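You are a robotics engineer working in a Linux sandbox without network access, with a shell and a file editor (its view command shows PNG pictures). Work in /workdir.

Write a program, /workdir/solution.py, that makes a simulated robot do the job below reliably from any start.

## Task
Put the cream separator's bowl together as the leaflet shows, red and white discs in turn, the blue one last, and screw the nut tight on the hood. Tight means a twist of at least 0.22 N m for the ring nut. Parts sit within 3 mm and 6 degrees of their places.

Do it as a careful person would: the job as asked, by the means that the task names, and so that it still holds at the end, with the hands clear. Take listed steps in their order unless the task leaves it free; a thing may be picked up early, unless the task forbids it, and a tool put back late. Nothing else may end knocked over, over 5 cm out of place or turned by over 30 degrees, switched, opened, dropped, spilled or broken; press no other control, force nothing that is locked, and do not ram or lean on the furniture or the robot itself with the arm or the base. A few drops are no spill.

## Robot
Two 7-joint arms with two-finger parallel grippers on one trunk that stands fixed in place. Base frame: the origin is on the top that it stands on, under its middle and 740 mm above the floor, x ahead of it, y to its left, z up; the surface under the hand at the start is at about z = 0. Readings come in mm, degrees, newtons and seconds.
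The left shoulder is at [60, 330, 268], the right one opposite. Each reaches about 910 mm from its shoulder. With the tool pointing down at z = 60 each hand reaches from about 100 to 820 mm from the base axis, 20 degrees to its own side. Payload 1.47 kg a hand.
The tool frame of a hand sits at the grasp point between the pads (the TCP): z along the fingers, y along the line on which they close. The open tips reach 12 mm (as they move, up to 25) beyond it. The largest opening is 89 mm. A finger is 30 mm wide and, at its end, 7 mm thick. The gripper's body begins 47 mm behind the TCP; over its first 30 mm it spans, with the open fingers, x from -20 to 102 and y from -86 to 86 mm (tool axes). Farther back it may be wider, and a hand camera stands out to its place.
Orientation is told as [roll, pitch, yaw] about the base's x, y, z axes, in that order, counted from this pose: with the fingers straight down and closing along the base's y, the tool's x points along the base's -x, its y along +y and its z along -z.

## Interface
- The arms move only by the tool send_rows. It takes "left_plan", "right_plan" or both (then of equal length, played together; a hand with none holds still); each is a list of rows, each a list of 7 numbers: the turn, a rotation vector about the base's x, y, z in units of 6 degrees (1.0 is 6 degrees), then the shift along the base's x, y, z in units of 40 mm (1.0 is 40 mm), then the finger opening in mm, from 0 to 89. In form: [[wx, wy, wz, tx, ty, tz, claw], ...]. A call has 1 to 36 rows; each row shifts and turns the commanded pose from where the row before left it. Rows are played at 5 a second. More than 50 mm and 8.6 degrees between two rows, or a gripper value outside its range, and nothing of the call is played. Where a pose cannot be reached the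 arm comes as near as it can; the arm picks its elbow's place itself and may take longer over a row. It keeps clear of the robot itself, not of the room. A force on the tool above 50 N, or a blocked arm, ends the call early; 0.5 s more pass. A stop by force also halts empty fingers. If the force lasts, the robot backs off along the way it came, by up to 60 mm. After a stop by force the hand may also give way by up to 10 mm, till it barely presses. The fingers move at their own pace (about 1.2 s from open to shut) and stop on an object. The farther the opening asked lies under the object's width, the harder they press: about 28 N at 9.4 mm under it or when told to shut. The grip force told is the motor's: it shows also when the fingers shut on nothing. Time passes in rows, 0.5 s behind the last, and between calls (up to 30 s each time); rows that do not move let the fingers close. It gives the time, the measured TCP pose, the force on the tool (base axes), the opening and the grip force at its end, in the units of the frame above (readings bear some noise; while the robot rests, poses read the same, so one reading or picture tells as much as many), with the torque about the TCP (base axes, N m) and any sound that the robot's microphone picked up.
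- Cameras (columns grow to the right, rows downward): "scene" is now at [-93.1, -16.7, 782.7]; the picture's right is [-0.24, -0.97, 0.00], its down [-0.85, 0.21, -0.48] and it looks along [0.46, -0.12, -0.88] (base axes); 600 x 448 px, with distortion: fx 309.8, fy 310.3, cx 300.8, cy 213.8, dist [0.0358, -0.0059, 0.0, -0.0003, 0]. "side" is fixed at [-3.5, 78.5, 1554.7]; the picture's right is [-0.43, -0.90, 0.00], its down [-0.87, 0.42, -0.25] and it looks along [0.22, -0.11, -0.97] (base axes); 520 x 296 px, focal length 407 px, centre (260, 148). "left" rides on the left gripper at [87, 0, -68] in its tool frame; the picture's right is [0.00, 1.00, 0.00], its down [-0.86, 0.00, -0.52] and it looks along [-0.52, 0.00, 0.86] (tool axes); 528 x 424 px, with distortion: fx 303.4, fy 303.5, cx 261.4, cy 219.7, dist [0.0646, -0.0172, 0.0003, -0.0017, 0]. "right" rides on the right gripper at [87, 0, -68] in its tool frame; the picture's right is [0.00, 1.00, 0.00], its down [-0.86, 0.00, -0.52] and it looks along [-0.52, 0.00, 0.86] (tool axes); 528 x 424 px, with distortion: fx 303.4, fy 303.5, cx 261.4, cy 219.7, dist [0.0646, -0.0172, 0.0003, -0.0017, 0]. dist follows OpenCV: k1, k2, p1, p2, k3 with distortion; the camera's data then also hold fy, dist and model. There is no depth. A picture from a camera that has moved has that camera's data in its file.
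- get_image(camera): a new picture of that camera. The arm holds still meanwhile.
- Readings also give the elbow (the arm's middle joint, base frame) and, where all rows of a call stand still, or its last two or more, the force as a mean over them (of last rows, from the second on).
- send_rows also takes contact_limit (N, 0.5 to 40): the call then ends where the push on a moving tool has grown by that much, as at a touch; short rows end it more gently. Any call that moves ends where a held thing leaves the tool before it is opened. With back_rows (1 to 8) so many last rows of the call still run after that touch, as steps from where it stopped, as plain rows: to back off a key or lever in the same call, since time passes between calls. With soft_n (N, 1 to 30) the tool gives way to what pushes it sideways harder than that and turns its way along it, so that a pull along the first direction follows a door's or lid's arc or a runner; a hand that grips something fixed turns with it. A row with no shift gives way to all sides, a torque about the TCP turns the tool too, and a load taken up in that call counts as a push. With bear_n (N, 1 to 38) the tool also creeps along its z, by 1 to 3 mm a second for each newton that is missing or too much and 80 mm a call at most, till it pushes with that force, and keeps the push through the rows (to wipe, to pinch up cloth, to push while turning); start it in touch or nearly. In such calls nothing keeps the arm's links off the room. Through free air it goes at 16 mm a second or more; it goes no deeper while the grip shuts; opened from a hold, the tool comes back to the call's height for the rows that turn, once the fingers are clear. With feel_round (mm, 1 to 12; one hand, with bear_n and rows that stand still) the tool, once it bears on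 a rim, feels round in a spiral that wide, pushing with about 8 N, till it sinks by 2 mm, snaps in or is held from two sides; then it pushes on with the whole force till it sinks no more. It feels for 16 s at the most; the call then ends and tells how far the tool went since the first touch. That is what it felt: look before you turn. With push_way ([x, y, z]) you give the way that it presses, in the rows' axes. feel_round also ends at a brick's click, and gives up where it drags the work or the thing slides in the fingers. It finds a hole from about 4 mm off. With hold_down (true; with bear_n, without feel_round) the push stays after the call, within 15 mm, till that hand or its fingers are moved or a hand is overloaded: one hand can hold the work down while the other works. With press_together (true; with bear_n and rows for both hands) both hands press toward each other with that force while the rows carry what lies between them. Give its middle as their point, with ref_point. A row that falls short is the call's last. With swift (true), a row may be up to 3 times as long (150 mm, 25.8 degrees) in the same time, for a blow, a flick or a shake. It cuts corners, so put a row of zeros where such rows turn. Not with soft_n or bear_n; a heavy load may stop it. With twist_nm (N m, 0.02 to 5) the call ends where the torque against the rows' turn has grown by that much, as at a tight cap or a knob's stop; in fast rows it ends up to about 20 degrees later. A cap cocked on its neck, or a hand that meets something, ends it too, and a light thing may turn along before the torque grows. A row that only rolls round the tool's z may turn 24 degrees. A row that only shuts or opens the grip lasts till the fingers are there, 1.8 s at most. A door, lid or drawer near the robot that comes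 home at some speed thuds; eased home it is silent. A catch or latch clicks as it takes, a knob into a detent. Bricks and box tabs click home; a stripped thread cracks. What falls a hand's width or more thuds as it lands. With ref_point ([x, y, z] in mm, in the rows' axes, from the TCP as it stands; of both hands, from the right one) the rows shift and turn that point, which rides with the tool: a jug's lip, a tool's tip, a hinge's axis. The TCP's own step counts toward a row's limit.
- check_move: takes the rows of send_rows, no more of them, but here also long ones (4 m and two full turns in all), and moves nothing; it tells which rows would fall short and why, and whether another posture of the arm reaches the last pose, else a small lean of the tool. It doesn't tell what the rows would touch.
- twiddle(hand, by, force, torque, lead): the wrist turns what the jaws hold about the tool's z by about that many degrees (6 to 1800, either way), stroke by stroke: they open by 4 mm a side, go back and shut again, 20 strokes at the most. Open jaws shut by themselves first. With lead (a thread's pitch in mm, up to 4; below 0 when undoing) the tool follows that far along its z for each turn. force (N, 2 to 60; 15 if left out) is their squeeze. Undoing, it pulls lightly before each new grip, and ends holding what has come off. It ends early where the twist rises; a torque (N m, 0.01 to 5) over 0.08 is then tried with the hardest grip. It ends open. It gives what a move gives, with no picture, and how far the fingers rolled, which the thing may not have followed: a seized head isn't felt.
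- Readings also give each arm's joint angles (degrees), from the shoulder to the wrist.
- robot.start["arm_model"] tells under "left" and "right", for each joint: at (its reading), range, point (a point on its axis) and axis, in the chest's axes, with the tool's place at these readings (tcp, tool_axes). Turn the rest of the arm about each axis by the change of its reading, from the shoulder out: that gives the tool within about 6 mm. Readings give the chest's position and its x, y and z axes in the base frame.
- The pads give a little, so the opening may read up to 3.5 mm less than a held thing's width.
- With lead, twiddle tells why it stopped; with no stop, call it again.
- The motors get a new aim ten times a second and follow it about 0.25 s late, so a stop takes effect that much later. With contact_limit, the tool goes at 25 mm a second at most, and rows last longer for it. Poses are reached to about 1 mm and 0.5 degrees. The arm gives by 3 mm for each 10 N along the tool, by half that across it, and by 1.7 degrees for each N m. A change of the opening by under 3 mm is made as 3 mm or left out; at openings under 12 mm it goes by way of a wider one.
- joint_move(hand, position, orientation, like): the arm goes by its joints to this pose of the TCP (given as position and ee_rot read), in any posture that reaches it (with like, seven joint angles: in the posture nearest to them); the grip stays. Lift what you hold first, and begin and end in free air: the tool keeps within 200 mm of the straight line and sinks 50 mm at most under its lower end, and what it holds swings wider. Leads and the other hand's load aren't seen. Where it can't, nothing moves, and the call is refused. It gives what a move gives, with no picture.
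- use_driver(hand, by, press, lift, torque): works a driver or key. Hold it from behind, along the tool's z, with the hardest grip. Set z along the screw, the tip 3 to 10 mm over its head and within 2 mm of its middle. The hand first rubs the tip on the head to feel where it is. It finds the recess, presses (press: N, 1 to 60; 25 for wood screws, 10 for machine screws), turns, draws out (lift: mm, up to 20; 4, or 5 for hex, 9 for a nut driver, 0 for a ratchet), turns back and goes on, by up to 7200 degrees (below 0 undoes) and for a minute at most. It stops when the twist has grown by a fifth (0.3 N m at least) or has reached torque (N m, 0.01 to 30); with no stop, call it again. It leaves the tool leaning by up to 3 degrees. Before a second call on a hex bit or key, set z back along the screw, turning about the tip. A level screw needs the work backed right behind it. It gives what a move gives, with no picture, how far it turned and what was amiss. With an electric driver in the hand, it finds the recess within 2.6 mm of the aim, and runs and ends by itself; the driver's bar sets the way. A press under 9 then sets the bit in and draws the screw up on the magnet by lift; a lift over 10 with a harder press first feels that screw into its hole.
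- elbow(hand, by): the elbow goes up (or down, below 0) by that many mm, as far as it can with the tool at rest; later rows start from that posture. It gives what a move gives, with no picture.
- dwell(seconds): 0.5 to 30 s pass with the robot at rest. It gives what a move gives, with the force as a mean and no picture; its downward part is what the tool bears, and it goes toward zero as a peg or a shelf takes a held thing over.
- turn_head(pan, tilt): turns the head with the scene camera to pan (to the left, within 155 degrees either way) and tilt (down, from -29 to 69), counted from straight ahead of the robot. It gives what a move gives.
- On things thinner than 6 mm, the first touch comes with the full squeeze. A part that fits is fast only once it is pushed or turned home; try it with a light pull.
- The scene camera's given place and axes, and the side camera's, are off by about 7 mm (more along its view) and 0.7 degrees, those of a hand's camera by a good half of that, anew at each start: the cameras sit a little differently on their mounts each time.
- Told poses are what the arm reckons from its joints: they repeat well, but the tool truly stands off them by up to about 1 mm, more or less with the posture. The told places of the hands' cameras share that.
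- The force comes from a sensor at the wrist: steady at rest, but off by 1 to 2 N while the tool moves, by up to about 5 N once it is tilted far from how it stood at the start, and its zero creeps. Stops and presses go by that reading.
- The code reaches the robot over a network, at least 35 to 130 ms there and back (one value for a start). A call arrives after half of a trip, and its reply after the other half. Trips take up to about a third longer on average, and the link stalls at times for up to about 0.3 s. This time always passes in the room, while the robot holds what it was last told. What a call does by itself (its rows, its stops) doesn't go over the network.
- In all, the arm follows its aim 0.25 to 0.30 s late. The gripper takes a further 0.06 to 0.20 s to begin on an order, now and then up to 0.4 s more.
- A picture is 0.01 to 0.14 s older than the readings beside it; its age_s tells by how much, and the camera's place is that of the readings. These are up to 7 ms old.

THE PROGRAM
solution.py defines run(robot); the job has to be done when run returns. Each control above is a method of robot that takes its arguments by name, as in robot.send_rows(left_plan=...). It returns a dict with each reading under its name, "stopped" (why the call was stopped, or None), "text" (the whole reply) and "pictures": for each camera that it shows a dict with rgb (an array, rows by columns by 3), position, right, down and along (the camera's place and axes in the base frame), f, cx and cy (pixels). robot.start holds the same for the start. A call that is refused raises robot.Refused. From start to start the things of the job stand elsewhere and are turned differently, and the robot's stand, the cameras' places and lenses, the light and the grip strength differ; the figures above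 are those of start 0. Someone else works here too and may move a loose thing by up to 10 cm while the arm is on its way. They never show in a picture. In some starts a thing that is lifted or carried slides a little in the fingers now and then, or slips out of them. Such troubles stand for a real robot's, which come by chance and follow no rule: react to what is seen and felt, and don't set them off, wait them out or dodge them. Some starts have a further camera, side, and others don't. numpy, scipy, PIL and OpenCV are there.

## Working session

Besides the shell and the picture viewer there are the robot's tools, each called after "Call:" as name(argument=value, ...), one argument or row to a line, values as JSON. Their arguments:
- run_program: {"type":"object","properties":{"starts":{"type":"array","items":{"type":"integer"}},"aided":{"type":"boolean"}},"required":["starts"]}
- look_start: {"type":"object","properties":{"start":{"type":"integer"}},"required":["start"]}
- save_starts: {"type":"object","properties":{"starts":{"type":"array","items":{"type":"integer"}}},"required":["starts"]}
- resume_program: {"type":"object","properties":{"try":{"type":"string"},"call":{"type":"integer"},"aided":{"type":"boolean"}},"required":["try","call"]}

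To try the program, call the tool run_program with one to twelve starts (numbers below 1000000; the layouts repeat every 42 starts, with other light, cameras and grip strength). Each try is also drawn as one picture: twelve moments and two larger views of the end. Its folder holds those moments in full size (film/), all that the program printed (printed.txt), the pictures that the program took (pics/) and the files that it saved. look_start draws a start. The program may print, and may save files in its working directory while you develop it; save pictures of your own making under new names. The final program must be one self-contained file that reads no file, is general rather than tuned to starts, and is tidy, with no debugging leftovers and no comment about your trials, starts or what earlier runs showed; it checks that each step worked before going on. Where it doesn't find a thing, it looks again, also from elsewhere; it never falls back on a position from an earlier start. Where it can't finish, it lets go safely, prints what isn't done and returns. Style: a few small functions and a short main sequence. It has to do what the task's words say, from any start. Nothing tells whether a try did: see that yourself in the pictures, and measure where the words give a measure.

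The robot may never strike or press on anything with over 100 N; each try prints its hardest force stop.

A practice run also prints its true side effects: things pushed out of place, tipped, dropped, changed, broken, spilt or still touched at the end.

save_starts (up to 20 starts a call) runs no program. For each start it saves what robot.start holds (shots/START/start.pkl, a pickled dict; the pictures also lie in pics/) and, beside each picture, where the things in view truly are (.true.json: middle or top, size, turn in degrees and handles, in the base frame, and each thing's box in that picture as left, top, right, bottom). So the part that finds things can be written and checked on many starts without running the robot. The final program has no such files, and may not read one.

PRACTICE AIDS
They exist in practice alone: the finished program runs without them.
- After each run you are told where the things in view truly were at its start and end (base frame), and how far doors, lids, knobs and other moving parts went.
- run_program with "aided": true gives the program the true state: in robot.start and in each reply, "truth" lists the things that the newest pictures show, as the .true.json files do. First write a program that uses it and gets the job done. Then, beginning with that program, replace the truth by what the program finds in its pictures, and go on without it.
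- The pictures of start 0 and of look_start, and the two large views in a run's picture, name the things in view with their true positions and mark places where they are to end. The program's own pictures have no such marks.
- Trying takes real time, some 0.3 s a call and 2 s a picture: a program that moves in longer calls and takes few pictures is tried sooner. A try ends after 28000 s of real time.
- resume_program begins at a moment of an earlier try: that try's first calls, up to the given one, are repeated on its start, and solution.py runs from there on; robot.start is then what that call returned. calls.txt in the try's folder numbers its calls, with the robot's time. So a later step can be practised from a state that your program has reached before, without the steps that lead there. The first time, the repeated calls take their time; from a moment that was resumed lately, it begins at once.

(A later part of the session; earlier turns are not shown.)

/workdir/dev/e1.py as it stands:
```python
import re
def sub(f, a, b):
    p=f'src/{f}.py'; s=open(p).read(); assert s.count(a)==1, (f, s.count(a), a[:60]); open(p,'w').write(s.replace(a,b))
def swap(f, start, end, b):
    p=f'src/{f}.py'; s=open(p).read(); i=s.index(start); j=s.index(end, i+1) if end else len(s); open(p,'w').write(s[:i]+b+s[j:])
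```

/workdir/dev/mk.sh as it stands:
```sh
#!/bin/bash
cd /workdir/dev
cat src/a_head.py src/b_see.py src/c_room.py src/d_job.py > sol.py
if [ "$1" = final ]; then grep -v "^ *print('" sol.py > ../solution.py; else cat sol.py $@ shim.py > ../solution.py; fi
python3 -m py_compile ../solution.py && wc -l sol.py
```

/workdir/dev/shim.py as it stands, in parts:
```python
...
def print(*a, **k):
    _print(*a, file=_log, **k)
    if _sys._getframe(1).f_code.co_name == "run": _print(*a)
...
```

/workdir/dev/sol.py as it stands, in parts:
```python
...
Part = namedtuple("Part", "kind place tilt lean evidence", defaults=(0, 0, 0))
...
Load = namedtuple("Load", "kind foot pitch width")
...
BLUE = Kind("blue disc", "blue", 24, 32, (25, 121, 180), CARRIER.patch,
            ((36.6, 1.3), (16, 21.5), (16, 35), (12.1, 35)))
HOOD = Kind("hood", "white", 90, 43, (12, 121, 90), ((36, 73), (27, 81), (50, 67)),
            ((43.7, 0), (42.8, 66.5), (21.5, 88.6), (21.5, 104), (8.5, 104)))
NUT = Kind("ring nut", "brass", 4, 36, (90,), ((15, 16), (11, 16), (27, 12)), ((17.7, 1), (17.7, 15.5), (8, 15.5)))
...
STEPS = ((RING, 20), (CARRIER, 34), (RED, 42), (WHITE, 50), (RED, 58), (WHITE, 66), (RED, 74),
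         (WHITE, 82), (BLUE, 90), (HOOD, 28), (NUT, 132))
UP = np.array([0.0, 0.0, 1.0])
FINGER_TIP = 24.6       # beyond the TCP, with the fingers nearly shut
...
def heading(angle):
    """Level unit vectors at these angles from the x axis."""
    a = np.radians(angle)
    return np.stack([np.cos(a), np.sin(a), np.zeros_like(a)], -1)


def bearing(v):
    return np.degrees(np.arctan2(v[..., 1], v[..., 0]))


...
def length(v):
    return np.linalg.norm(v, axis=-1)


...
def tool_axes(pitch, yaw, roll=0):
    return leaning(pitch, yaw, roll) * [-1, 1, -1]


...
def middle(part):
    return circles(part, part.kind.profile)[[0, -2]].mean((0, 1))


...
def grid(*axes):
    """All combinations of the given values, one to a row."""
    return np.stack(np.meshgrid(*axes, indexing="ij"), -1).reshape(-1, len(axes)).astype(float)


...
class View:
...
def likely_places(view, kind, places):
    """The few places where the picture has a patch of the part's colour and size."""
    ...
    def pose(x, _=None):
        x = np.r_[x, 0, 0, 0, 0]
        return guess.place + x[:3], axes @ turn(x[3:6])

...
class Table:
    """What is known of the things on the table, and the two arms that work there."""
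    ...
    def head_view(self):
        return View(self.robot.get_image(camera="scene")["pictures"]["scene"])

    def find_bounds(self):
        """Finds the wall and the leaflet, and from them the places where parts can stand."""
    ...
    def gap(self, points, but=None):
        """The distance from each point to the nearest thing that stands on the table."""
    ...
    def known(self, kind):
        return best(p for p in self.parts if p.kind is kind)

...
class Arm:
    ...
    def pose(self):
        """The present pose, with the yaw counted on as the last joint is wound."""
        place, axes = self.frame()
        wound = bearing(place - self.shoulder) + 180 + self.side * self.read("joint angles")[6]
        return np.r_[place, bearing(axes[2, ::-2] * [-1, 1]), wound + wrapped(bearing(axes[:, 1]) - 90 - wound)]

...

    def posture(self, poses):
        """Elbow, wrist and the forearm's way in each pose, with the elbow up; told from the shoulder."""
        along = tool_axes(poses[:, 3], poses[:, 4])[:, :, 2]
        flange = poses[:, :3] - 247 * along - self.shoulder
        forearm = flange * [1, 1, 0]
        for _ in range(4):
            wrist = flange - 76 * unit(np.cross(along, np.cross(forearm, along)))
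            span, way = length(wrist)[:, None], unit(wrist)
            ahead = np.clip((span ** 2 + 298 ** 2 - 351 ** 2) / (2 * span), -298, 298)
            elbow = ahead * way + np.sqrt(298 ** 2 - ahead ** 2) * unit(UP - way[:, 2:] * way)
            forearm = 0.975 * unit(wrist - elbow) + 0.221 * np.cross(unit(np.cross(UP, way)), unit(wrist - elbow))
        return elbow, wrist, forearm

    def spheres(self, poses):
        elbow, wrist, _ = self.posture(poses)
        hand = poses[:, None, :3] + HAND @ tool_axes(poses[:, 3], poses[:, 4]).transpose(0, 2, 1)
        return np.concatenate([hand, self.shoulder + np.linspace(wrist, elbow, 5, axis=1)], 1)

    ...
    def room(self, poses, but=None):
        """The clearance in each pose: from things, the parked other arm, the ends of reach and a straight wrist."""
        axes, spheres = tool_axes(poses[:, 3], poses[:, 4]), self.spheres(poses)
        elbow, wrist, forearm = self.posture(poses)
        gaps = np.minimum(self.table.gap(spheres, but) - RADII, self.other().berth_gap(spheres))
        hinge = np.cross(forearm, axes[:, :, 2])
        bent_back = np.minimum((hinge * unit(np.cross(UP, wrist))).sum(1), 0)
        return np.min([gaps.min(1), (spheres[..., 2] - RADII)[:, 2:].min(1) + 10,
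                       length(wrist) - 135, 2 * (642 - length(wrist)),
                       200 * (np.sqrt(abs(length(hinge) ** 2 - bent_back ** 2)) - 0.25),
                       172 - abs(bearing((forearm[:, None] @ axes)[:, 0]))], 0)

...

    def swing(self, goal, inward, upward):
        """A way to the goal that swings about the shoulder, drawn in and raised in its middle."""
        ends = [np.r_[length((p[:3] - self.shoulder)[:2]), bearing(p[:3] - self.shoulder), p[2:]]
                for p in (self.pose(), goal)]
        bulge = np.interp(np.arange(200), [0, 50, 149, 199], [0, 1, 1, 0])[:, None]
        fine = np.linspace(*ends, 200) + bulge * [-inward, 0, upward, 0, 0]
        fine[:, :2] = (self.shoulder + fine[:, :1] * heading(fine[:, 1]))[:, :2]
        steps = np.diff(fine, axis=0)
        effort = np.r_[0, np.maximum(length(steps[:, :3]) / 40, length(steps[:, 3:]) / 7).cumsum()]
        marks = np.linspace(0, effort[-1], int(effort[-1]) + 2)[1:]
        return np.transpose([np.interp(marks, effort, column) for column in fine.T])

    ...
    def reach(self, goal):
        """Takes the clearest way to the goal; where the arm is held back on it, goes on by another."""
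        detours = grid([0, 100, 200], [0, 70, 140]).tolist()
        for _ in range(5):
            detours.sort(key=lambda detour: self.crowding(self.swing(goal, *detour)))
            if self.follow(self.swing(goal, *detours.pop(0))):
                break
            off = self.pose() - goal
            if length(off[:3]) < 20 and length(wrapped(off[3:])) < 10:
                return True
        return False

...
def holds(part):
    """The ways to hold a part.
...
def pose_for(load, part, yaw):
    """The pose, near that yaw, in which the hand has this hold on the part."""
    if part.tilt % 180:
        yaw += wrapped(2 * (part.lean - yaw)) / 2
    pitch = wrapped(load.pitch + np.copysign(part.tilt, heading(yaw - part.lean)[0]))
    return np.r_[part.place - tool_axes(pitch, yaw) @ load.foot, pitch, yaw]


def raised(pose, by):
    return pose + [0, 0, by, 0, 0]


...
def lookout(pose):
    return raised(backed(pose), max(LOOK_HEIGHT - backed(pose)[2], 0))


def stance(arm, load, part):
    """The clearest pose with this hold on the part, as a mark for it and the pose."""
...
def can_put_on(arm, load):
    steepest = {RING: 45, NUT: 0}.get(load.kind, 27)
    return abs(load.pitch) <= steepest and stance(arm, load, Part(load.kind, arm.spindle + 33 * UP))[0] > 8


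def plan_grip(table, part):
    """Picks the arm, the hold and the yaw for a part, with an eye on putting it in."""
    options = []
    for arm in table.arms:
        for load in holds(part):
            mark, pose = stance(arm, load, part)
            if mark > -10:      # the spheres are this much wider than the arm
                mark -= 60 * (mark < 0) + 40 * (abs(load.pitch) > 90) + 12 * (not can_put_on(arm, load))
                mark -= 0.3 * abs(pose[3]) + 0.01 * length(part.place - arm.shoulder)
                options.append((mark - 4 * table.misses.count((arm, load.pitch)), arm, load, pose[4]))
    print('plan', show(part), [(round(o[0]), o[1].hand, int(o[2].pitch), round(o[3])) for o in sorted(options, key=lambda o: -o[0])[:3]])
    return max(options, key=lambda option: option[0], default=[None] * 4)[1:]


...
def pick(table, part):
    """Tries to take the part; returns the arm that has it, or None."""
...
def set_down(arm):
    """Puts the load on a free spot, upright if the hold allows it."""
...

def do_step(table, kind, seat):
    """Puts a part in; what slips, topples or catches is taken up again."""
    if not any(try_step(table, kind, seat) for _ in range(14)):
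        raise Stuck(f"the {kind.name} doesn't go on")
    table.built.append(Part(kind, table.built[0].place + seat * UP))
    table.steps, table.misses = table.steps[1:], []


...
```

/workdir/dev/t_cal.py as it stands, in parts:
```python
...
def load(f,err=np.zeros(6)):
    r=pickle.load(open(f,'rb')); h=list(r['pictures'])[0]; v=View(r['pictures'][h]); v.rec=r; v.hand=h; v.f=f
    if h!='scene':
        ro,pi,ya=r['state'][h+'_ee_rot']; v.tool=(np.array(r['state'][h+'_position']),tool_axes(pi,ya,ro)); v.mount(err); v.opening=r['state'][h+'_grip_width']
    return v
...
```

```bash
cd /workdir/dev && cat > lay.py <<'EOF'
import pickle, glob, json, numpy as np
N={'sealing ring':'RING','disc carrier':'CARRIER','ribbed disc':'RED','smooth disc':'WHITE','cream disc':'BLUE','bowl hood':'HOOD','ring nut':'NUT'}
SP={32:(280,-250),38:(280,-250)}
def table(m,s):
    st=pickle.load(open(f'../shots/{s}/start.pkl','rb')); th={}
    for f in glob.glob(f'../shots/{s}/**/*.true.json',recursive=True):
        d=json.load(open(f)); d=d['things'] if isinstance(d,dict) and 'things' in d else d
        for t in d:
            c=t.get('centre') or t.get('middle')
            if t['name'] in N: th[t['name'],tuple(c[:2])]=1
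    if s==38: th['ring nut',(178.,-314.)]=1; th['bowl hood',(280.,-421.)]=1
    class R:
        start=st
        def get_image(camera): return st
    T=m.Table(R); T.find_bounds(); v=T.head_view()
    base=np.r_[SP[s],0.] if s in SP else next(m.likely_places(v,m.BASE,T.places),None)
    T.built=[m.Part(m.BASE,base)]; T.parts=[m.Part(getattr(m,N[n]),np.r_[c,0.],evidence=3) for n,c in th]
    for a in T.arms: a.spindle=base
    m.print=lambda *a:None; m.show=lambda p:''
    return T
EOF
cat > t_38.py <<'EOF'
import sol as m, lay, numpy as np
from sol import *
T=lay.table(m,38); nut=T.known(NUT); allp=T.parts; b=T.built[0]
for name,parts,built in (('start',allp,[b]),('before hood',[nut,T.known(HOOD)],[b,Part(BLUE,b.place+90*UP)]),('end',[nut],[b,Part(HOOD,b.place+28*UP)])):
    T.parts,T.built=parts,built
    for a in T.arms:
        r=[]
        for pitch in (0,15,-15,27,-27,36,-36,45,-45,55,-55):
            l=Load(NUT,np.array([-11*np.sign(pitch),0,FINGER_TIP])-4*UP@tool_axes(pitch,0),pitch,36)
            k,p=stance(a,l,nut); r.append(f'{pitch}:{k:.0f}@{p[4]:.0f}')
        __builtins__.print(name,a.hand,*r)
EOF
python3 t_38.py
```

```text
start left 0:-199@250 15:-126@30 -15:-108@180 27:-100@40 -27:-42@170 36:-89@50 -36:-18@190 45:-73@0 -45:-28@190 55:-24@10 -55:-29@190
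start right 0:-78@38 15:-28@38 -15:-28@188 27:-2@318 -27:11@178 36:3@68 -36:5@168 45:-1@78 -45:-1@258 55:-6@88 -55:-21@88
before hood left 0:-199@250 15:-126@30 -15:-108@180 27:-100@40 -27:-42@170 36:-89@50 -36:-21@180 45:-73@0 -45:-32@190 55:-39@10 -55:-39@190
before hood right 0:-78@38 15:-28@38 -15:-28@188 27:-2@318 -27:-2@178 36:-1@308 -36:-10@268 45:-5@288 -45:-11@268 55:-10@98 -55:-21@288
end left 0:-199@250 15:-126@30 -15:-108@180 27:-100@40 -27:-42@170 36:-89@50 -36:-21@180 45:-73@0 -45:-37@190 55:-45@10 -55:-45@190
end right 0:-78@38 15:-28@38 -15:-28@188 27:-3@308 -27:-3@128 36:0@308 -36:0@128 45:1@298 -45:-0@118 55:-2@288 -55:-21@288
```

```bash
cd /workdir/dev && cp sol.py sol_old.py && cat > ed.py <<'EOF'
from e1 import *
swap('c_room','    def swing(self, goal, inward, upward):','        steps = np.diff(fine, axis=0)','''    def swing(self, goal, inward, upward):
        """A way to the goal on which the flange swings about the shoulder, drawn in and raised in its middle."""
        ends = np.array([self.pose(), goal])
        flange = self.flange(ends)[:, :2]
        ends[:, :2] = np.c_[length(flange), bearing(flange)]
        bulge = np.interp(np.arange(200), [0, 50, 149, 199], [0, 1, 1, 0])[:, None]
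        fine = np.linspace(*ends, 200) + bulge * [-inward, 0, upward, 0, 0]
        fine[:, :2] += (fine[:, :1] * heading(fine[:, 1]) - self.flange(fine))[:, :2]
''')
sub('c_room','''    def posture(self, poses):
        """Elbow, wrist and the forearm's way in each pose, with the elbow up; told from the shoulder."""
        along = tool_axes(poses[:, 3], poses[:, 4])[:, :, 2]
        flange = poses[:, :3] - 247 * along - self.shoulder
''','''    def flange(self, poses):
        """Where the hand joins the wrist in each pose, told from the shoulder."""
        return poses[:, :3] - 247 * tool_axes(poses[:, 3], poses[:, 4])[:, :, 2] - self.shoulder

    def posture(self, poses):
        """Elbow, wrist and the forearm's way in each pose, with the elbow up; told from the shoulder."""
        along, flange = tool_axes(poses[:, 3], poses[:, 4])[:, :, 2], self.flange(poses)
''')
sub('c_room','''        """The clearance in each pose: from things, the parked other arm, the ends of reach and a straight wrist."""
''','''        """The clearance in each pose.

        It counts things, the parked other arm, the ends of reach, and a wrist that is straight
        or lies over or behind the shoulder, where the arm would wind itself up.
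        """
''')
sub('c_room','''                       length(wrist) - 135, 2 * (642 - length(wrist)),
''','''                       length(wrist) - 135, 2 * (642 - length(wrist)),
                       length(flange[:, :2]) - 110, 150 - abs(bearing(flange)),
''')
sub('c_room','''        axes, spheres = tool_axes(poses[:, 3], poses[:, 4]), self.spheres(poses)
''','''        axes, spheres, flange = tool_axes(poses[:, 3], poses[:, 4]), self.spheres(poses), self.flange(poses)
''')
sub('c_room','grid([0, 100, 200], [0, 70, 140])','grid([0, -60, 50, 100, 200], [0, 70, 140])')
sub('d_job','''def do_step(table, kind, seat):
    """Puts a part in; what slips, topples or catches is taken up again."""
''','''def make_room(table):
    """Moves the parts that the bowl would hem in to free spots, while they can still be taken."""
    for part in [p for p in table.parts if p.kind is not table.steps[0][0] and hemmed_in(table, p)]:
        arm = pick(table, part)
        if arm:
            set_down(arm)


def do_step(table, kind, seat):
    """Puts a part in; what slips, topples or catches is taken up again."""
    make_room(table)
''')
sub('d_job','''def plan_grip(table, part):''','''def hemmed_in(table, part):
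    """Whether a part that can be taken now would be hard to get at beside the finished bowl."""
    def ease():
        return max(stance(arm, load, part)[0] for arm in table.arms for load in holds(part))

    table.built.append(Part(HOOD, table.built[0].place + dict(STEPS)[HOOD] * UP))
    later = ease()
    table.built.pop()
    return later < 10 and ease() > max(later + 4, 0)


def plan_grip(table, part):''')
EOF
python3 ed.py && ./mk.sh && cat > t_ways.py <<'EOF'
import sol, sol_old, lay, numpy as np, sys
from multiprocessing import Pool
def way(m,a,p,g):
    a.pose=lambda:p
    D=m.grid([0,-60,50,100,200] if m is sol else [0,100,200],[0,70,140])
    w=min((a.swing(g,*d) for d in D),key=a.crowding); return w
def one(s):
    out=[]; T2=lay.table(sol,s)
    for m in (sol_old,sol):
        T=lay.table(m,s); r=[]
        for p in T.parts:
            a,l,y=m.plan_grip(T,p)
            if not a: r.append(None); continue
            a2=T2.arms[T.arms.index(a)]
            g=m.pose_for(l,p,y); w1=way(m,a,a.berth,m.lookout(g)); a.load=l
            goal=m.raised(m.stance(a,l,m.Part(p.kind,a.spindle+33*m.UP))[1],132)
            w2=way(m,a,m.raised(g,165),goal); a.load=None; ok=bool(m.can_put_on(a,l))
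            r.append((a.hand[0],int(l.pitch),round(y),ok,round(m.stance(a,l,p)[0]),round(a2.room(w1).min()),round(a2.room(w2).min()) if ok else 99, 'HEM' if m is sol and m.hemmed_in(T,p) else ''))
        out.append(r)
    return '\n'.join(f'{s} {p.kind.name} {p.place[:2]} {a} -> {b}'.replace("'",'') for p,a,b in zip(T.parts,*out) if not b or not a or a[:2]!=b[:2] or abs(a[2]-b[2])>25 or min(b[4:7])<8 or b[7])
with Pool(4) as P: print('\n'.join(x for x in P.map(one,range(42)) if x))
EOF
time python3 t_ways.py
```

```text
1101 sol.py
3 sealing ring [141.  94.] (r, 45, 329, True, 21, 46, 23, ) -> (r, 45, 329, True, 21, 46, 23, HEM)
4 sealing ring [ 140. -230.] (r, 45, 161, True, 7, 13, -33, ) -> (r, 45, 161, True, 7, 3, 17, )
5 sealing ring [233.  78.] (l, 45, 54, True, 18, 42, 9, ) -> (l, 45, 54, True, 18, 42, 2, )
14 red disc [  7. 157.] (l, -27, 3, True, 22, 14, -74, ) -> (l, -15, 33, True, 14, 11, -2, )
15 sealing ring [ 175. -277.] (r, 45, 275, False, 7, 24, 99, ) -> (r, 45, 275, False, 7, 24, 99, )
23 sealing ring [ 261. -261.] (l, 45, 79, True, 30, 51, -75, ) -> (l, 45, 79, True, 30, 51, -103, )
23 disc carrier [302. -57.] (l, 0, 122, True, 32, 67, -46, ) -> (l, 0, 122, True, 32, 67, -46, )
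23 white disc [ 477. -115.] (l, 15, 103, True, 30, 50, -102, ) -> (l, 15, 103, True, 30, 47, -118, )
23 red disc [ 91. 102.] (l, -27, 178, True, 29, 56, -7, ) -> (l, -27, 178, True, 29, 56, -22, )
23 blue disc [377. 149.] (l, 0, 190, True, 30, 39, -12, ) -> (l, 0, 190, True, 30, 39, -12, )
23 hood [ 559. -193.] (l, 27, 104, True, 31, 42, -116, ) -> (l, 27, 104, True, 31, 33, -152, )
24 sealing ring [ 121. -102.] (l, 45, 8, True, 19, 42, 23, ) -> (l, 45, 8, True, 19, 35, 23, HEM)
32 blue disc [564. 112.] (r, 0, 221, True, 31, -3, 21, ) -> (r, 0, 221, True, 31, -3, 21, )
37 sealing ring [179. 261.] (l, 45, 70, True, 7, 25, 23, ) -> (l, 45, 70, True, 7, 25, 23, )
38 sealing ring [ 409. -294.] (r, 45, 136, True, 18, 54, 23, ) -> (r, 45, 136, True, 18, 54, 23, HEM)
38 ring nut [ 178. -314.] (r, -27, 178, False, 11, 52, 99, ) -> (r, -27, 178, False, 11, 52, 99, HEM)
real	5m52.702s
user	10m15.781s
sys	0m36.252s
```

```bash
cd /workdir/dev && cat > t_map2.py <<'EOF'
import sol as m, lay, numpy as np, sys
from multiprocessing import Pool
T=lay.table(m,32); T.parts=[]
XS=range(-90,191,35); YS=range(-540,11,35)
def row(job):
    k,x=job; kind=getattr(m,k); s=''
    T.built=T.built[:1]+([m.Part(m.HOOD,T.built[0].place+28*m.UP)] if k=='NUT' else [])
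    for y in YS:
        p=m.Part(kind,np.array([x,y,0.]))
        if T.gap(p.place)<kind.profile[0][0]: s+='   .'; continue
        v=max(m.stance(a,l,p)[0] for a in T.arms for l in m.holds(p)); s+='%4d'%max(v,-99)
    return f'{k[:4]:4}{x:5} '+s
print('          '+''.join('%4d'%abs(y) for y in YS))
with Pool(4) as P: print('\n'.join(P.map(row,[(k,x) for k in sys.argv[1:] for x in XS])))
EOF
python3 t_map2.py RING RED; python3 -c "
import sol,lay; print(lay.table(sol,23).built[0].place)"
```

```text
           540 505 470 435 400 365 330 295 260 225 190 155 120  85  50  15
RING  -90   14  12  11  10   9   9   8   9   4   7  15  18  16  17  18   .
RING  -55   13  11  10   8   7   6   6   6   7   9   4  11  14   .   .   .
RING  -20   12  10   9   7   .   .   .   .   .   7   9   4   7   .   .   .
RING   15   12  10   8   5   .   .   .   .   .   5   8  10   7   .   .   .
RING   50   11  10   7   .   .   .   .   .   .   .   7  22  16   .   .   .
RING   85   11  10   7   .   .   .   .   .   .   .   7  25  24  26   .   .
RING  120   12  10   9   6   .   .   .   .   .   6   9  26  29  27  24  21
RING  155   12  11   9   7   6   .   .   .  -4   3  27  26  29  27  24  21
RING  190   13  12  10   9   8  10   7   1   .   .  26  27  29  28  25  22
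RED   -90   30  29  29  28  18  11   3  11  18  19  23  23  24  16  13   .
RED   -55   30  30  30  28  19   8  -2   8  19  20  24  24  15   8   .   .
RED   -20   31  31  30  27  13   .   .   .  13  23  22  20   9   .   .   .
RED    15   31  31  31  18   .   .   .   .   .  16  22  15   3   .   .   .
RED    50   31  31  31  13   .   .   .   .   .  10  24  23  11   8   .   .
RED    85   31  31  31  12   .   .   .   .   .  14  30  30  28  28  22   .
RED   120   31  31  31  22   .   .   .   .   .  22  31  31  31  29  30  29
RED   155   31  31  31  31  20   .   .   .  20  30  31  31  31  31  30  31
RED   190   32  31  31  31  31  30  22   9   3  13  28  31  31  32  31  31
[-69.44444444 682.22222222   0.        ]
```

```bash
cd /workdir/dev && ls && ./mk.sh && wc -l ../solution.py && cat src/a_head.py && cat src/c_room.py
```

```text
ba.py
ba2.py
col.py
det.pkl
e1.py
e2.py
e3.py
e4.py
e5.py
e6.py
e7.py
e8.py
ed.py
final_039.py
fit.py
geo.py
held.py
lay.py
leaflets.png
lg
lib.py
m.png
m2.png
m3.png
mk.sh
mont.py
mount.py
shim.py
sm
sol.py
sol_old.py
src
src_014
src_018
src_023
src_bak_032
src_bak_039
t_38.py
t_all.py
t_cal.py
t_cal2.py
t_det.py
t_det2.py
t_det3.py
t_f2.py
t_f3.py
t_f4.py
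t_fall.py
t_fallen.py
t_fz.py
t_grips.py
t_hand.py
t_hang.py
t_held.py
t_inhand.py
t_kin.py
t_leaf.py
t_map.py
t_map2.py
t_near.py
t_phantom.py
t_plan.py
t_plan2.py
t_prof.py
t_ring.py
t_ring2.py
t_seat.py
t_second.py
t_sh.py
t_start.py
t_wall.py
t_ways.py
tr.py
x_cock.py
x_drop.py
x_flip.py
x_hold.py
x_jm.py
x_nut.py
x_reach.py
x_ring.py
1101 sol.py
1144 ../solution.py
"""Puts the cream separator's bowl together: ring, carrier, discs, hood, nut.

All parts are solids of revolution. They are found by colour, measured by fitting their
outlines to the edges in a picture, and threaded over the spindle by touch.
Lengths are in mm and angles in degrees. A pose of a hand is (x, y, z, pitch, yaw).
"""
from collections import namedtuple
from contextlib import suppress
from itertools import cycle

import cv2
import numpy as np
from scipy.ndimage import gaussian_filter
from scipy.spatial.transform import Rotation

# grip: height of the finger tips on the part; width: its width there; tilts: how it can lie, the steadiest way last;
# patch: two circles (radius, height) in its colour and one around it; profile: its circles from the foot up.
Kind = namedtuple("Kind", "name colour grip width tilts patch profile")
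# place: the middle of its foot; tilt: of its axis from the upright; lean: the heading that its top leans to.
Part = namedtuple("Part", "kind place tilt lean evidence", defaults=(0, 0, 0))
# foot: the part's foot in the tool frame; pitch: the hand's pitch at which the part is upright.
Load = namedtuple("Load", "kind foot pitch width")

BASE = Kind("bowl base", "green", None, None, (), ((51, 6), (54, 6), (85, 0)),
            ((48.3, 13), (48.3, 19), (38.7, 19), (38.7, 30.5), (29.8, 30.5), (29.8, 35),
             (13.4, 52.6), (8, 52.6), (8, 139), (6, 143.6), (4.8, 143.6)))
RING = Kind("sealing ring", "black", 3.6, 7, (18,), ((41.5, 6), (44, 6), (55, 6)),
            ((46.4, 0), (46.4, 8), (39.3, 8), (39.3, 0)))
CARRIER = Kind("disc carrier", "white", 65.5, 23, (18, 106), ((30, 7), (22, 15), (44, 0)),
               ((36.6, 1.3), (15.1, 20.8), (15.1, 26.5), (11.9, 26.5), (11.9, 84), (8.2, 84)))
RED = Kind("red disc", "red", 21.7, 32, (25, 140, 180), CARRIER.patch,
           ((36.6, 1.3), (16, 21.5), (16, 26), (12.1, 26)))
WHITE = RED._replace(name="white disc", colour="white")
BLUE = Kind("blue disc", "blue", 24, 32, (25, 121, 180), CARRIER.patch,
            ((36.6, 1.3), (16, 21.5), (16, 35), (12.1, 35)))
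HOOD = Kind("hood", "white", 90, 43, (12, 121, 90), ((36, 73), (27, 81), (50, 67)),
            ((43.7, 0), (42.8, 66.5), (21.5, 88.6), (21.5, 104), (8.5, 104)))
NUT = Kind("ring nut", "brass", 4, 36, (90,), ((15, 16), (11, 16), (27, 12)), ((17.7, 1), (17.7, 15.5), (8, 15.5)))
DISCS = (RED, WHITE, BLUE)

# The leaflet's order, each part with the height at which its foot comes to rest.
STEPS = ((RING, 20), (CARRIER, 34), (RED, 42), (WHITE, 50), (RED, 58), (WHITE, 66), (RED, 74),
         (WHITE, 82), (BLUE, 90), (HOOD, 28), (NUT, 132))

UP = np.array([0.0, 0.0, 1.0])
FINGER_TIP = 24.6       # beyond the TCP, with the fingers nearly shut
CAMERA = np.array([86.5, 0, -68.3])     # in the tool frame
LOOK_HEIGHT = 200       # of the TCP, for a close look
CARRY_HEIGHT = 165      # of a carried part's foot, above the spindle
ROOMY = 30              # more clearance than this counts for nothing
LOOSE = (10, 10, 3, 8, 8)   # how far off the guess at a fallen part may be: x, y, z and two tilts
# Spheres that cover an arm: the middles of the hand's in the tool frame, and the radii of these and the forearm's.
HAND = np.array([[0, 30, 8], [0, -30, 8], [0, 48, -40], [0, -48, -40], [0, 0, -90], [0, 0, -165], [0, 0, -247],
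                 [92, 0, -83]])
RADII = np.array([20, 20, 30, 30, 56, 50, 60, 33, 60, 55, 55, 65, 75])


class Stuck(Exception):
    """The job can't go on."""


def heading(angle):
    """Level unit vectors at these angles from the x axis."""
    a = np.radians(angle)
    return np.stack([np.cos(a), np.sin(a), np.zeros_like(a)], -1)


def bearing(v):
    return np.degrees(np.arctan2(v[..., 1], v[..., 0]))


def wrapped(angle):
    return (angle + 180) % 360 - 180


def length(v):
    return np.linalg.norm(v, axis=-1)


def unit(v):
    return v / np.maximum(length(v), 1e-9)[..., None]


def circle(radius, height):
    return radius * heading(np.arange(0, 360, 22.5)) + height * UP


def turn(rotvec):
    return Rotation.from_rotvec(rotvec, degrees=True).as_matrix()


def leaning(pitch, yaw, roll=0):
    angles = np.stack(np.broadcast_arrays(roll, pitch, yaw), -1)
    return Rotation.from_euler("xyz", angles, degrees=True).as_matrix()


def tool_axes(pitch, yaw, roll=0):
    return leaning(pitch, yaw, roll) * [-1, 1, -1]


def circles(part, sizes):
    """Points on these circles (radius, height) about a part's axis."""
    return part.place + np.array([circle(*size) for size in sizes]) @ leaning(part.tilt, part.lean).T


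def axis(part):
    return leaning(part.tilt, part.lean)[:, 2]


def middle(part):
    return circles(part, part.kind.profile)[[0, -2]].mean((0, 1))


def lying(kind, spot, tilt, lean):
    """A part that rests on the table at this tilt, with its foot over the spot."""
    part = Part(kind, spot, tilt, lean)
    return part._replace(place=spot - min(circles(part, kind.profile)[..., 2].min(), 0) * UP)


def grid(*axes):
    """All combinations of the given values, one to a row."""
    return np.stack(np.meshgrid(*axes, indexing="ij"), -1).reshape(-1, len(axes)).astype(float)


def square(reach, step):
    """Level shifts that fill a square."""
    side = np.arange(-reach, reach + step / 2, step)
    return grid(side, side, [0])


# ---------------------------------------------------------------- the table and the arms

class Table:
    """What is known of the things on the table, and the two arms that work there."""

    def __init__(self, robot):
        self.robot, self.parts, self.built, self.steps = robot, [], [], list(STEPS)
        self.arms = [Arm(self, "left", 1), Arm(self, "right", -1)]
        self.wall = self.leaflet = self.places = None
        self.asides, self.misses = cycle((0, -25, 20)), []

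    def nearer_arm(self):
        return min(self.arms, key=lambda arm: length(arm.spindle - arm.shoulder))

    def head_view(self):
        return View(self.robot.get_image(camera="scene")["pictures"]["scene"])

    def find_bounds(self):
        """Finds the wall and the leaflet, and from them the places where parts can stand."""
        pan, tilt = self.robot.start["head pan, tilt"]
        for aside in (25, -25, 0):
            view = self.head_view()
            self.wall = find_wall(view)
            self.leaflet = self.wall and find_leaflet(view, self.wall)
            if self.leaflet:
                places = grid(np.arange(-100, 950, 5), np.arange(-850, 850, 5), [0])
                self.places = places[self.gap(places) > 5]
                for arm in self.arms:
                    arm.find_berth()
                return
            self.robot.turn_head(pan=float(pan + aside), tilt=float(tilt))
        raise Stuck("the table's far edge and the leaflet aren't to be seen")

    def gap(self, points, but=None):
        """The distance from each point to the nearest thing that stands on the table."""
        foot, angle = self.leaflet
        depth, across, height = (points - foot) @ heading(angle), (points - foot) @ heading(angle + 90), points[..., 2]
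        gaps = [self.wall[1] - points @ heading(self.wall[0]),
                np.max([0.49 * height - 0.87 * depth, depth - 195, abs(across) - 212, height - 266], 0)]
        posts = [(np.zeros(3), 55, 900)] + [(arm.shoulder, 66, 300) for arm in self.arms]
        for part in self.parts + self.built[:1] + self.built[1:][-1:]:
            if but is None or length((part.place - but)[:2]) > 30:
                posts += [(rim.mean(0), radius + 1, rim[:, 2].max() + 2)
                          for rim, (radius, _) in zip(circles(part, part.kind.profile[:-1]), part.kind.profile)]
        for place, radius, top in posts:
            out, over = length((points - place)[..., :2]) - radius, height - top
            gaps.append(np.where((out > 0) & (over > 0), np.hypot(out, over), np.maximum(out, over)))
        return np.min(gaps, 0)

    def note(self, view, *expected):
        """Adds what a picture shows; of two sightings at one place the better one stays."""
        kinds = list(dict.fromkeys(kind for kind, _ in self.steps)) + [BASE] * (not self.built)
        found = [*candidates(view, kinds, self.places), *(refind(view, part) for part in expected)]
        sightings, self.parts = self.parts + sort_out(view, found, self.built), []
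        for part in sorted(sightings, key=lambda p: -p.evidence):
            if all(length(middle(part) - middle(p)) > 0.7 * (part.kind.profile[0][0] + p.kind.profile[0][0])
                   for p in self.parts):
                self.parts.append(part)

    def forget(self, part):
        self.parts = [p for p in self.parts if length(middle(p) - middle(part)) > 40]

    def known(self, kind):
        return best(p for p in self.parts if p.kind is kind)

    def glance(self):
        for arm in self.arms:
            arm.park()
        self.note(self.head_view())

    def survey(self):
        """Looks over the table with the head and with each hand, from other places than the last time."""
        self.glance()
        aside = next(self.asides)
        for arm in self.arms:
            arm.opening = 89
            for azimuth in (55, 5, -45):
                poses = np.array([arm.polar(radius, azimuth + aside, 370, 25, 180 - 90 * arm.side)
                                  for radius in (430, 360, 290)])
                for pose in poses[arm.room(poses) >= ROOMY][:1]:
                    arm.travel(pose)
                    self.note(arm.view())

    def find(self, kind):
        """The best sighting of such a part; looks around first if there is none, or only a doubtful one."""
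        for enough in (1.5, 0, 0):
            if not self.known(kind) or self.known(kind).evidence < enough:
                self.survey()
        if not self.known(kind):
            raise Stuck(f"no {kind.name} is to be seen")
        return self.known(kind)


class Arm:
    def __init__(self, table, hand, side):
        self.table, self.robot, self.hand, self.side = table, table.robot, hand, side
        self.shoulder = np.array([60.0, 330 * side, 268])
        self.state, self.opening, self.parked = table.robot.start, 89, False
        self.load = self.spindle = None
        self.berth = self.polar(270, 65, 350, 0, 180)
        self.camera_error = np.zeros(6)

    def other(self):
        return next(arm for arm in self.table.arms if arm is not self)

    def at_spindle(self, part):
        return length((part.place - self.spindle)[:2]) < 30

    def read(self, name):
        return np.array(self.state[f"{self.hand}_{name}"], float)

    def frame(self):
        roll, pitch, yaw = self.read("ee_rot")
        return self.read("position"), tool_axes(pitch, yaw, roll)

    def pose(self):
        """The present pose, with the yaw counted on as the last joint is wound."""
        place, axes = self.frame()
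        wound = bearing(place - self.shoulder) + 180 + self.side * self.read("joint angles")[6]
        return np.r_[place, bearing(axes[2, ::-2] * [-1, 1]), wound + wrapped(bearing(axes[:, 1]) - 90 - wound)]

    def polar(self, radius, azimuth, z, pitch, twist):
        """A pose told about the shoulder; at a twist of 180 the camera is on the far side."""
        return np.r_[(self.shoulder + radius * heading(self.side * azimuth))[:2], z, pitch, self.side * azimuth + twist]

    def view(self):
        pic = self.robot.get_image(camera=self.hand)["pictures"][self.hand]
        view = View(pic, self.frame(), self.read("grip_width"))
        view.mount(self.camera_error)
        return view

    def flange(self, poses):
        """Where the hand joins the wrist in each pose, told from the shoulder."""
        return poses[:, :3] - 247 * tool_axes(poses[:, 3], poses[:, 4])[:, :, 2] - self.shoulder

    def posture(self, poses):
        """Elbow, wrist and the forearm's way in each pose, with the elbow up; told from the shoulder."""
        along, flange = tool_axes(poses[:, 3], poses[:, 4])[:, :, 2], self.flange(poses)
        forearm = flange * [1, 1, 0]
        for _ in range(4):
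            wrist = flange - 76 * unit(np.cross(along, np.cross(forearm, along)))
            span, way = length(wrist)[:, None], unit(wrist)
            ahead = np.clip((span ** 2 + 298 ** 2 - 351 ** 2) / (2 * span), -298, 298)
            elbow = ahead * way + np.sqrt(298 ** 2 - ahead ** 2) * unit(UP - way[:, 2:] * way)
            forearm = 0.975 * unit(wrist - elbow) + 0.221 * np.cross(unit(np.cross(UP, way)), unit(wrist - elbow))
        return elbow, wrist, forearm

    def spheres(self, poses):
        elbow, wrist, _ = self.posture(poses)
        hand = poses[:, None, :3] + HAND @ tool_axes(poses[:, 3], poses[:, 4]).transpose(0, 2, 1)
        return np.concatenate([hand, self.shoulder + np.linspace(wrist, elbow, 5, axis=1)], 1)

    def berth_gap(self, spheres):
        """How clear the other arm's spheres are of this one in its berth.

        The upper arm bulges out beside the shoulder; its place is well known, so a third of the usual margin will do.
        """
        middles = np.r_[self.spheres(self.berth[None])[0], [self.shoulder]]
        bulge = self.shoulder + 75 * heading(bearing(self.berth[:3] - self.shoulder) - 120 * self.side) + 25 * UP
        return np.minimum((length(spheres[..., None, :] - middles) - [*RADII, 105]).min(-1) - RADII,
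                          3 * (length(spheres - bulge) - 88 - RADII))

    def room(self, poses, but=None):
        """The clearance in each pose.

        It counts things, the parked other arm, the ends of reach, and a wrist that is straight
        or lies over or behind the shoulder, where the arm would wind itself up.
        """
        axes, spheres, flange = tool_axes(poses[:, 3], poses[:, 4]), self.spheres(poses), self.flange(poses)
        elbow, wrist, forearm = self.posture(poses)
        gaps = np.minimum(self.table.gap(spheres, but) - RADII, self.other().berth_gap(spheres))
        hinge = np.cross(forearm, axes[:, :, 2])
        bent_back = np.minimum((hinge * unit(np.cross(UP, wrist))).sum(1), 0)
        return np.min([gaps.min(1), (spheres[..., 2] - RADII)[:, 2:].min(1) + 10,
                       length(wrist) - 135, 2 * (642 - length(wrist)),
                       length(flange[:, :2]) - 110, 150 - abs(bearing(flange)),
                       200 * (np.sqrt(abs(length(hinge) ** 2 - bent_back ** 2)) - 0.25),
                       172 - abs(bearing((forearm[:, None] @ axes)[:, 0]))], 0)

    def rows(self, poses, step=45):
        """Rows that lead from where the hand is through these poses."""
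        shifts = np.diff(np.r_[[self.read("position")], poses[:, :3]], axis=0)
        turns = Rotation.from_matrix(np.r_[[self.frame()[1]], tool_axes(poses[:, 3], poses[:, 4])])
        spins = (turns[1:] * turns[:-1].inv()).as_rotvec(degrees=True)
        counts = 1 + np.maximum(length(shifts) / step, length(spins) / 8.3).astype(int)
        rows = np.repeat(np.c_[spins / 6, shifts / 40] / counts[:, None], counts, axis=0)
        return [[*row, self.opening] for row in rows.tolist()]

    def still(self, count=1):
        return [[0, 0, 0, 0, 0, 0, self.opening]] * count

    def send(self, rows, **options):
        """Plays the rows; returns why they were stopped, if they were."""
        for first in range(0, len(rows), 36):
            self.state = self.robot.send_rows(**{f"{self.hand}_plan": rows[first:first + 36]}, **options)
            if self.state["stopped"]:
                break
        return self.state["stopped"]

    def set_fingers(self, opening):
        self.opening = opening
        self.send(self.still())

    def slide(self, goal, step=30, **options):
        """Goes straight to a pose nearby."""
        return self.send(self.rows(goal[None], step) + self.still(), **options)

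    def swing(self, goal, inward, upward):
        """A way to the goal on which the flange swings about the shoulder, drawn in and raised in its middle."""
        ends = np.array([self.pose(), goal])
        flange = self.flange(ends)[:, :2]
        ends[:, :2] = np.c_[length(flange), bearing(flange)]
        bulge = np.interp(np.arange(200), [0, 50, 149, 199], [0, 1, 1, 0])[:, None]
        fine = np.linspace(*ends, 200) + bulge * [-inward, 0, upward, 0, 0]
        fine[:, :2] += (fine[:, :1] * heading(fine[:, 1]) - self.flange(fine))[:, :2]
        steps = np.diff(fine, axis=0)
        effort = np.r_[0, np.maximum(length(steps[:, :3]) / 40, length(steps[:, 3:]) / 7).cumsum()]
        marks = np.linspace(0, effort[-1], int(effort[-1]) + 2)[1:]
        return np.transpose([np.interp(marks, effort, column) for column in fine.T])

    def travel(self, goal):
        """Goes to a pose above the parts, once the other arm is out of the way; tells whether it got there."""
        self.other().park()
        self.unflip()
        return self.reach(goal)

    def reach(self, goal):
        """Takes the clearest way to the goal; where the arm is held back on it, goes on by another."""
        detours = grid([0, -60, 50, 100, 200], [0, 70, 140]).tolist()
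        for _ in range(5):
            detours.sort(key=lambda detour: self.crowding(self.swing(goal, *detour)))
            if self.follow(self.swing(goal, *detours.pop(0))):
                break
            off = self.pose() - goal
            if length(off[:3]) < 20 and length(wrapped(off[3:])) < 10:
                return True
        return False

    def follow(self, way):
        """Follows a way and keeps the elbow up, where the clearances expect it; returns what stopped it, if any."""
        self.parked = False
        for piece in np.array_split(way, 1 + len(way) // 8):
            if self.send(self.rows(piece) + self.still()):
                return self.state["stopped"]
            if length(self.read("position") - piece[-1, :3]) > 50:
                break
            sag = self.shoulder[2] + self.posture(piece)[0][-1, 2] - self.read("elbow")[2]
            if sag > (40 if self.table.gap(self.read("elbow")) > 180 else 10):
                self.state = self.robot.elbow(hand=self.hand, by=float(sag))
        return None

    def crowding(self, way):
        room = self.room(way)
        if self.load:
            feet = way[:, :3] + tool_axes(way[:, 3], way[:, 4]) @ self.load.foot
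            room = np.minimum(room, self.table.gap(feet, self.spindle) - 45)
        return (np.maximum(ROOMY - room, 0) ** 2).sum() + len(way)

    def flipped(self):
        joints = self.read("joint angles")
        return abs(joints[2]) > 85 or joints[5] < 0

    def unflip(self):
        """Rights a shoulder or wrist that has flipped over, away from the wall."""
        azimuth = 30 if self.table.gap(self.polar(400, 30, 900, 0, 180)[:3]) > 330 else -55
        goal = self.polar(400, azimuth, 390, 0, 180)
        for _ in range(4):
            with suppress(self.robot.Refused):
                if self.flipped():
                    self.reach(goal)
                    self.state = self.robot.joint_move(hand=self.hand, position=goal[:3].tolist(),
                                                       orientation=[0, 0, float(wrapped(goal[4]))],
                                                       like=[-azimuth, -14, 0, 104, 0, 90, 0])

    def find_berth(self):
        """Picks where the arm folds away: to its own side, as far as the wall allows."""
        poses = np.array([self.polar(270, azimuth, 350, 0, 180 - 60 * self.side) for azimuth in range(65, -30, -5)])
        self.berth = poses[np.minimum(self.room(poses), 1.5 * ROOMY).argmax()]

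    def park(self):
        if not self.parked:
            self.unflip()
            self.parked = self.reach(self.berth)
```

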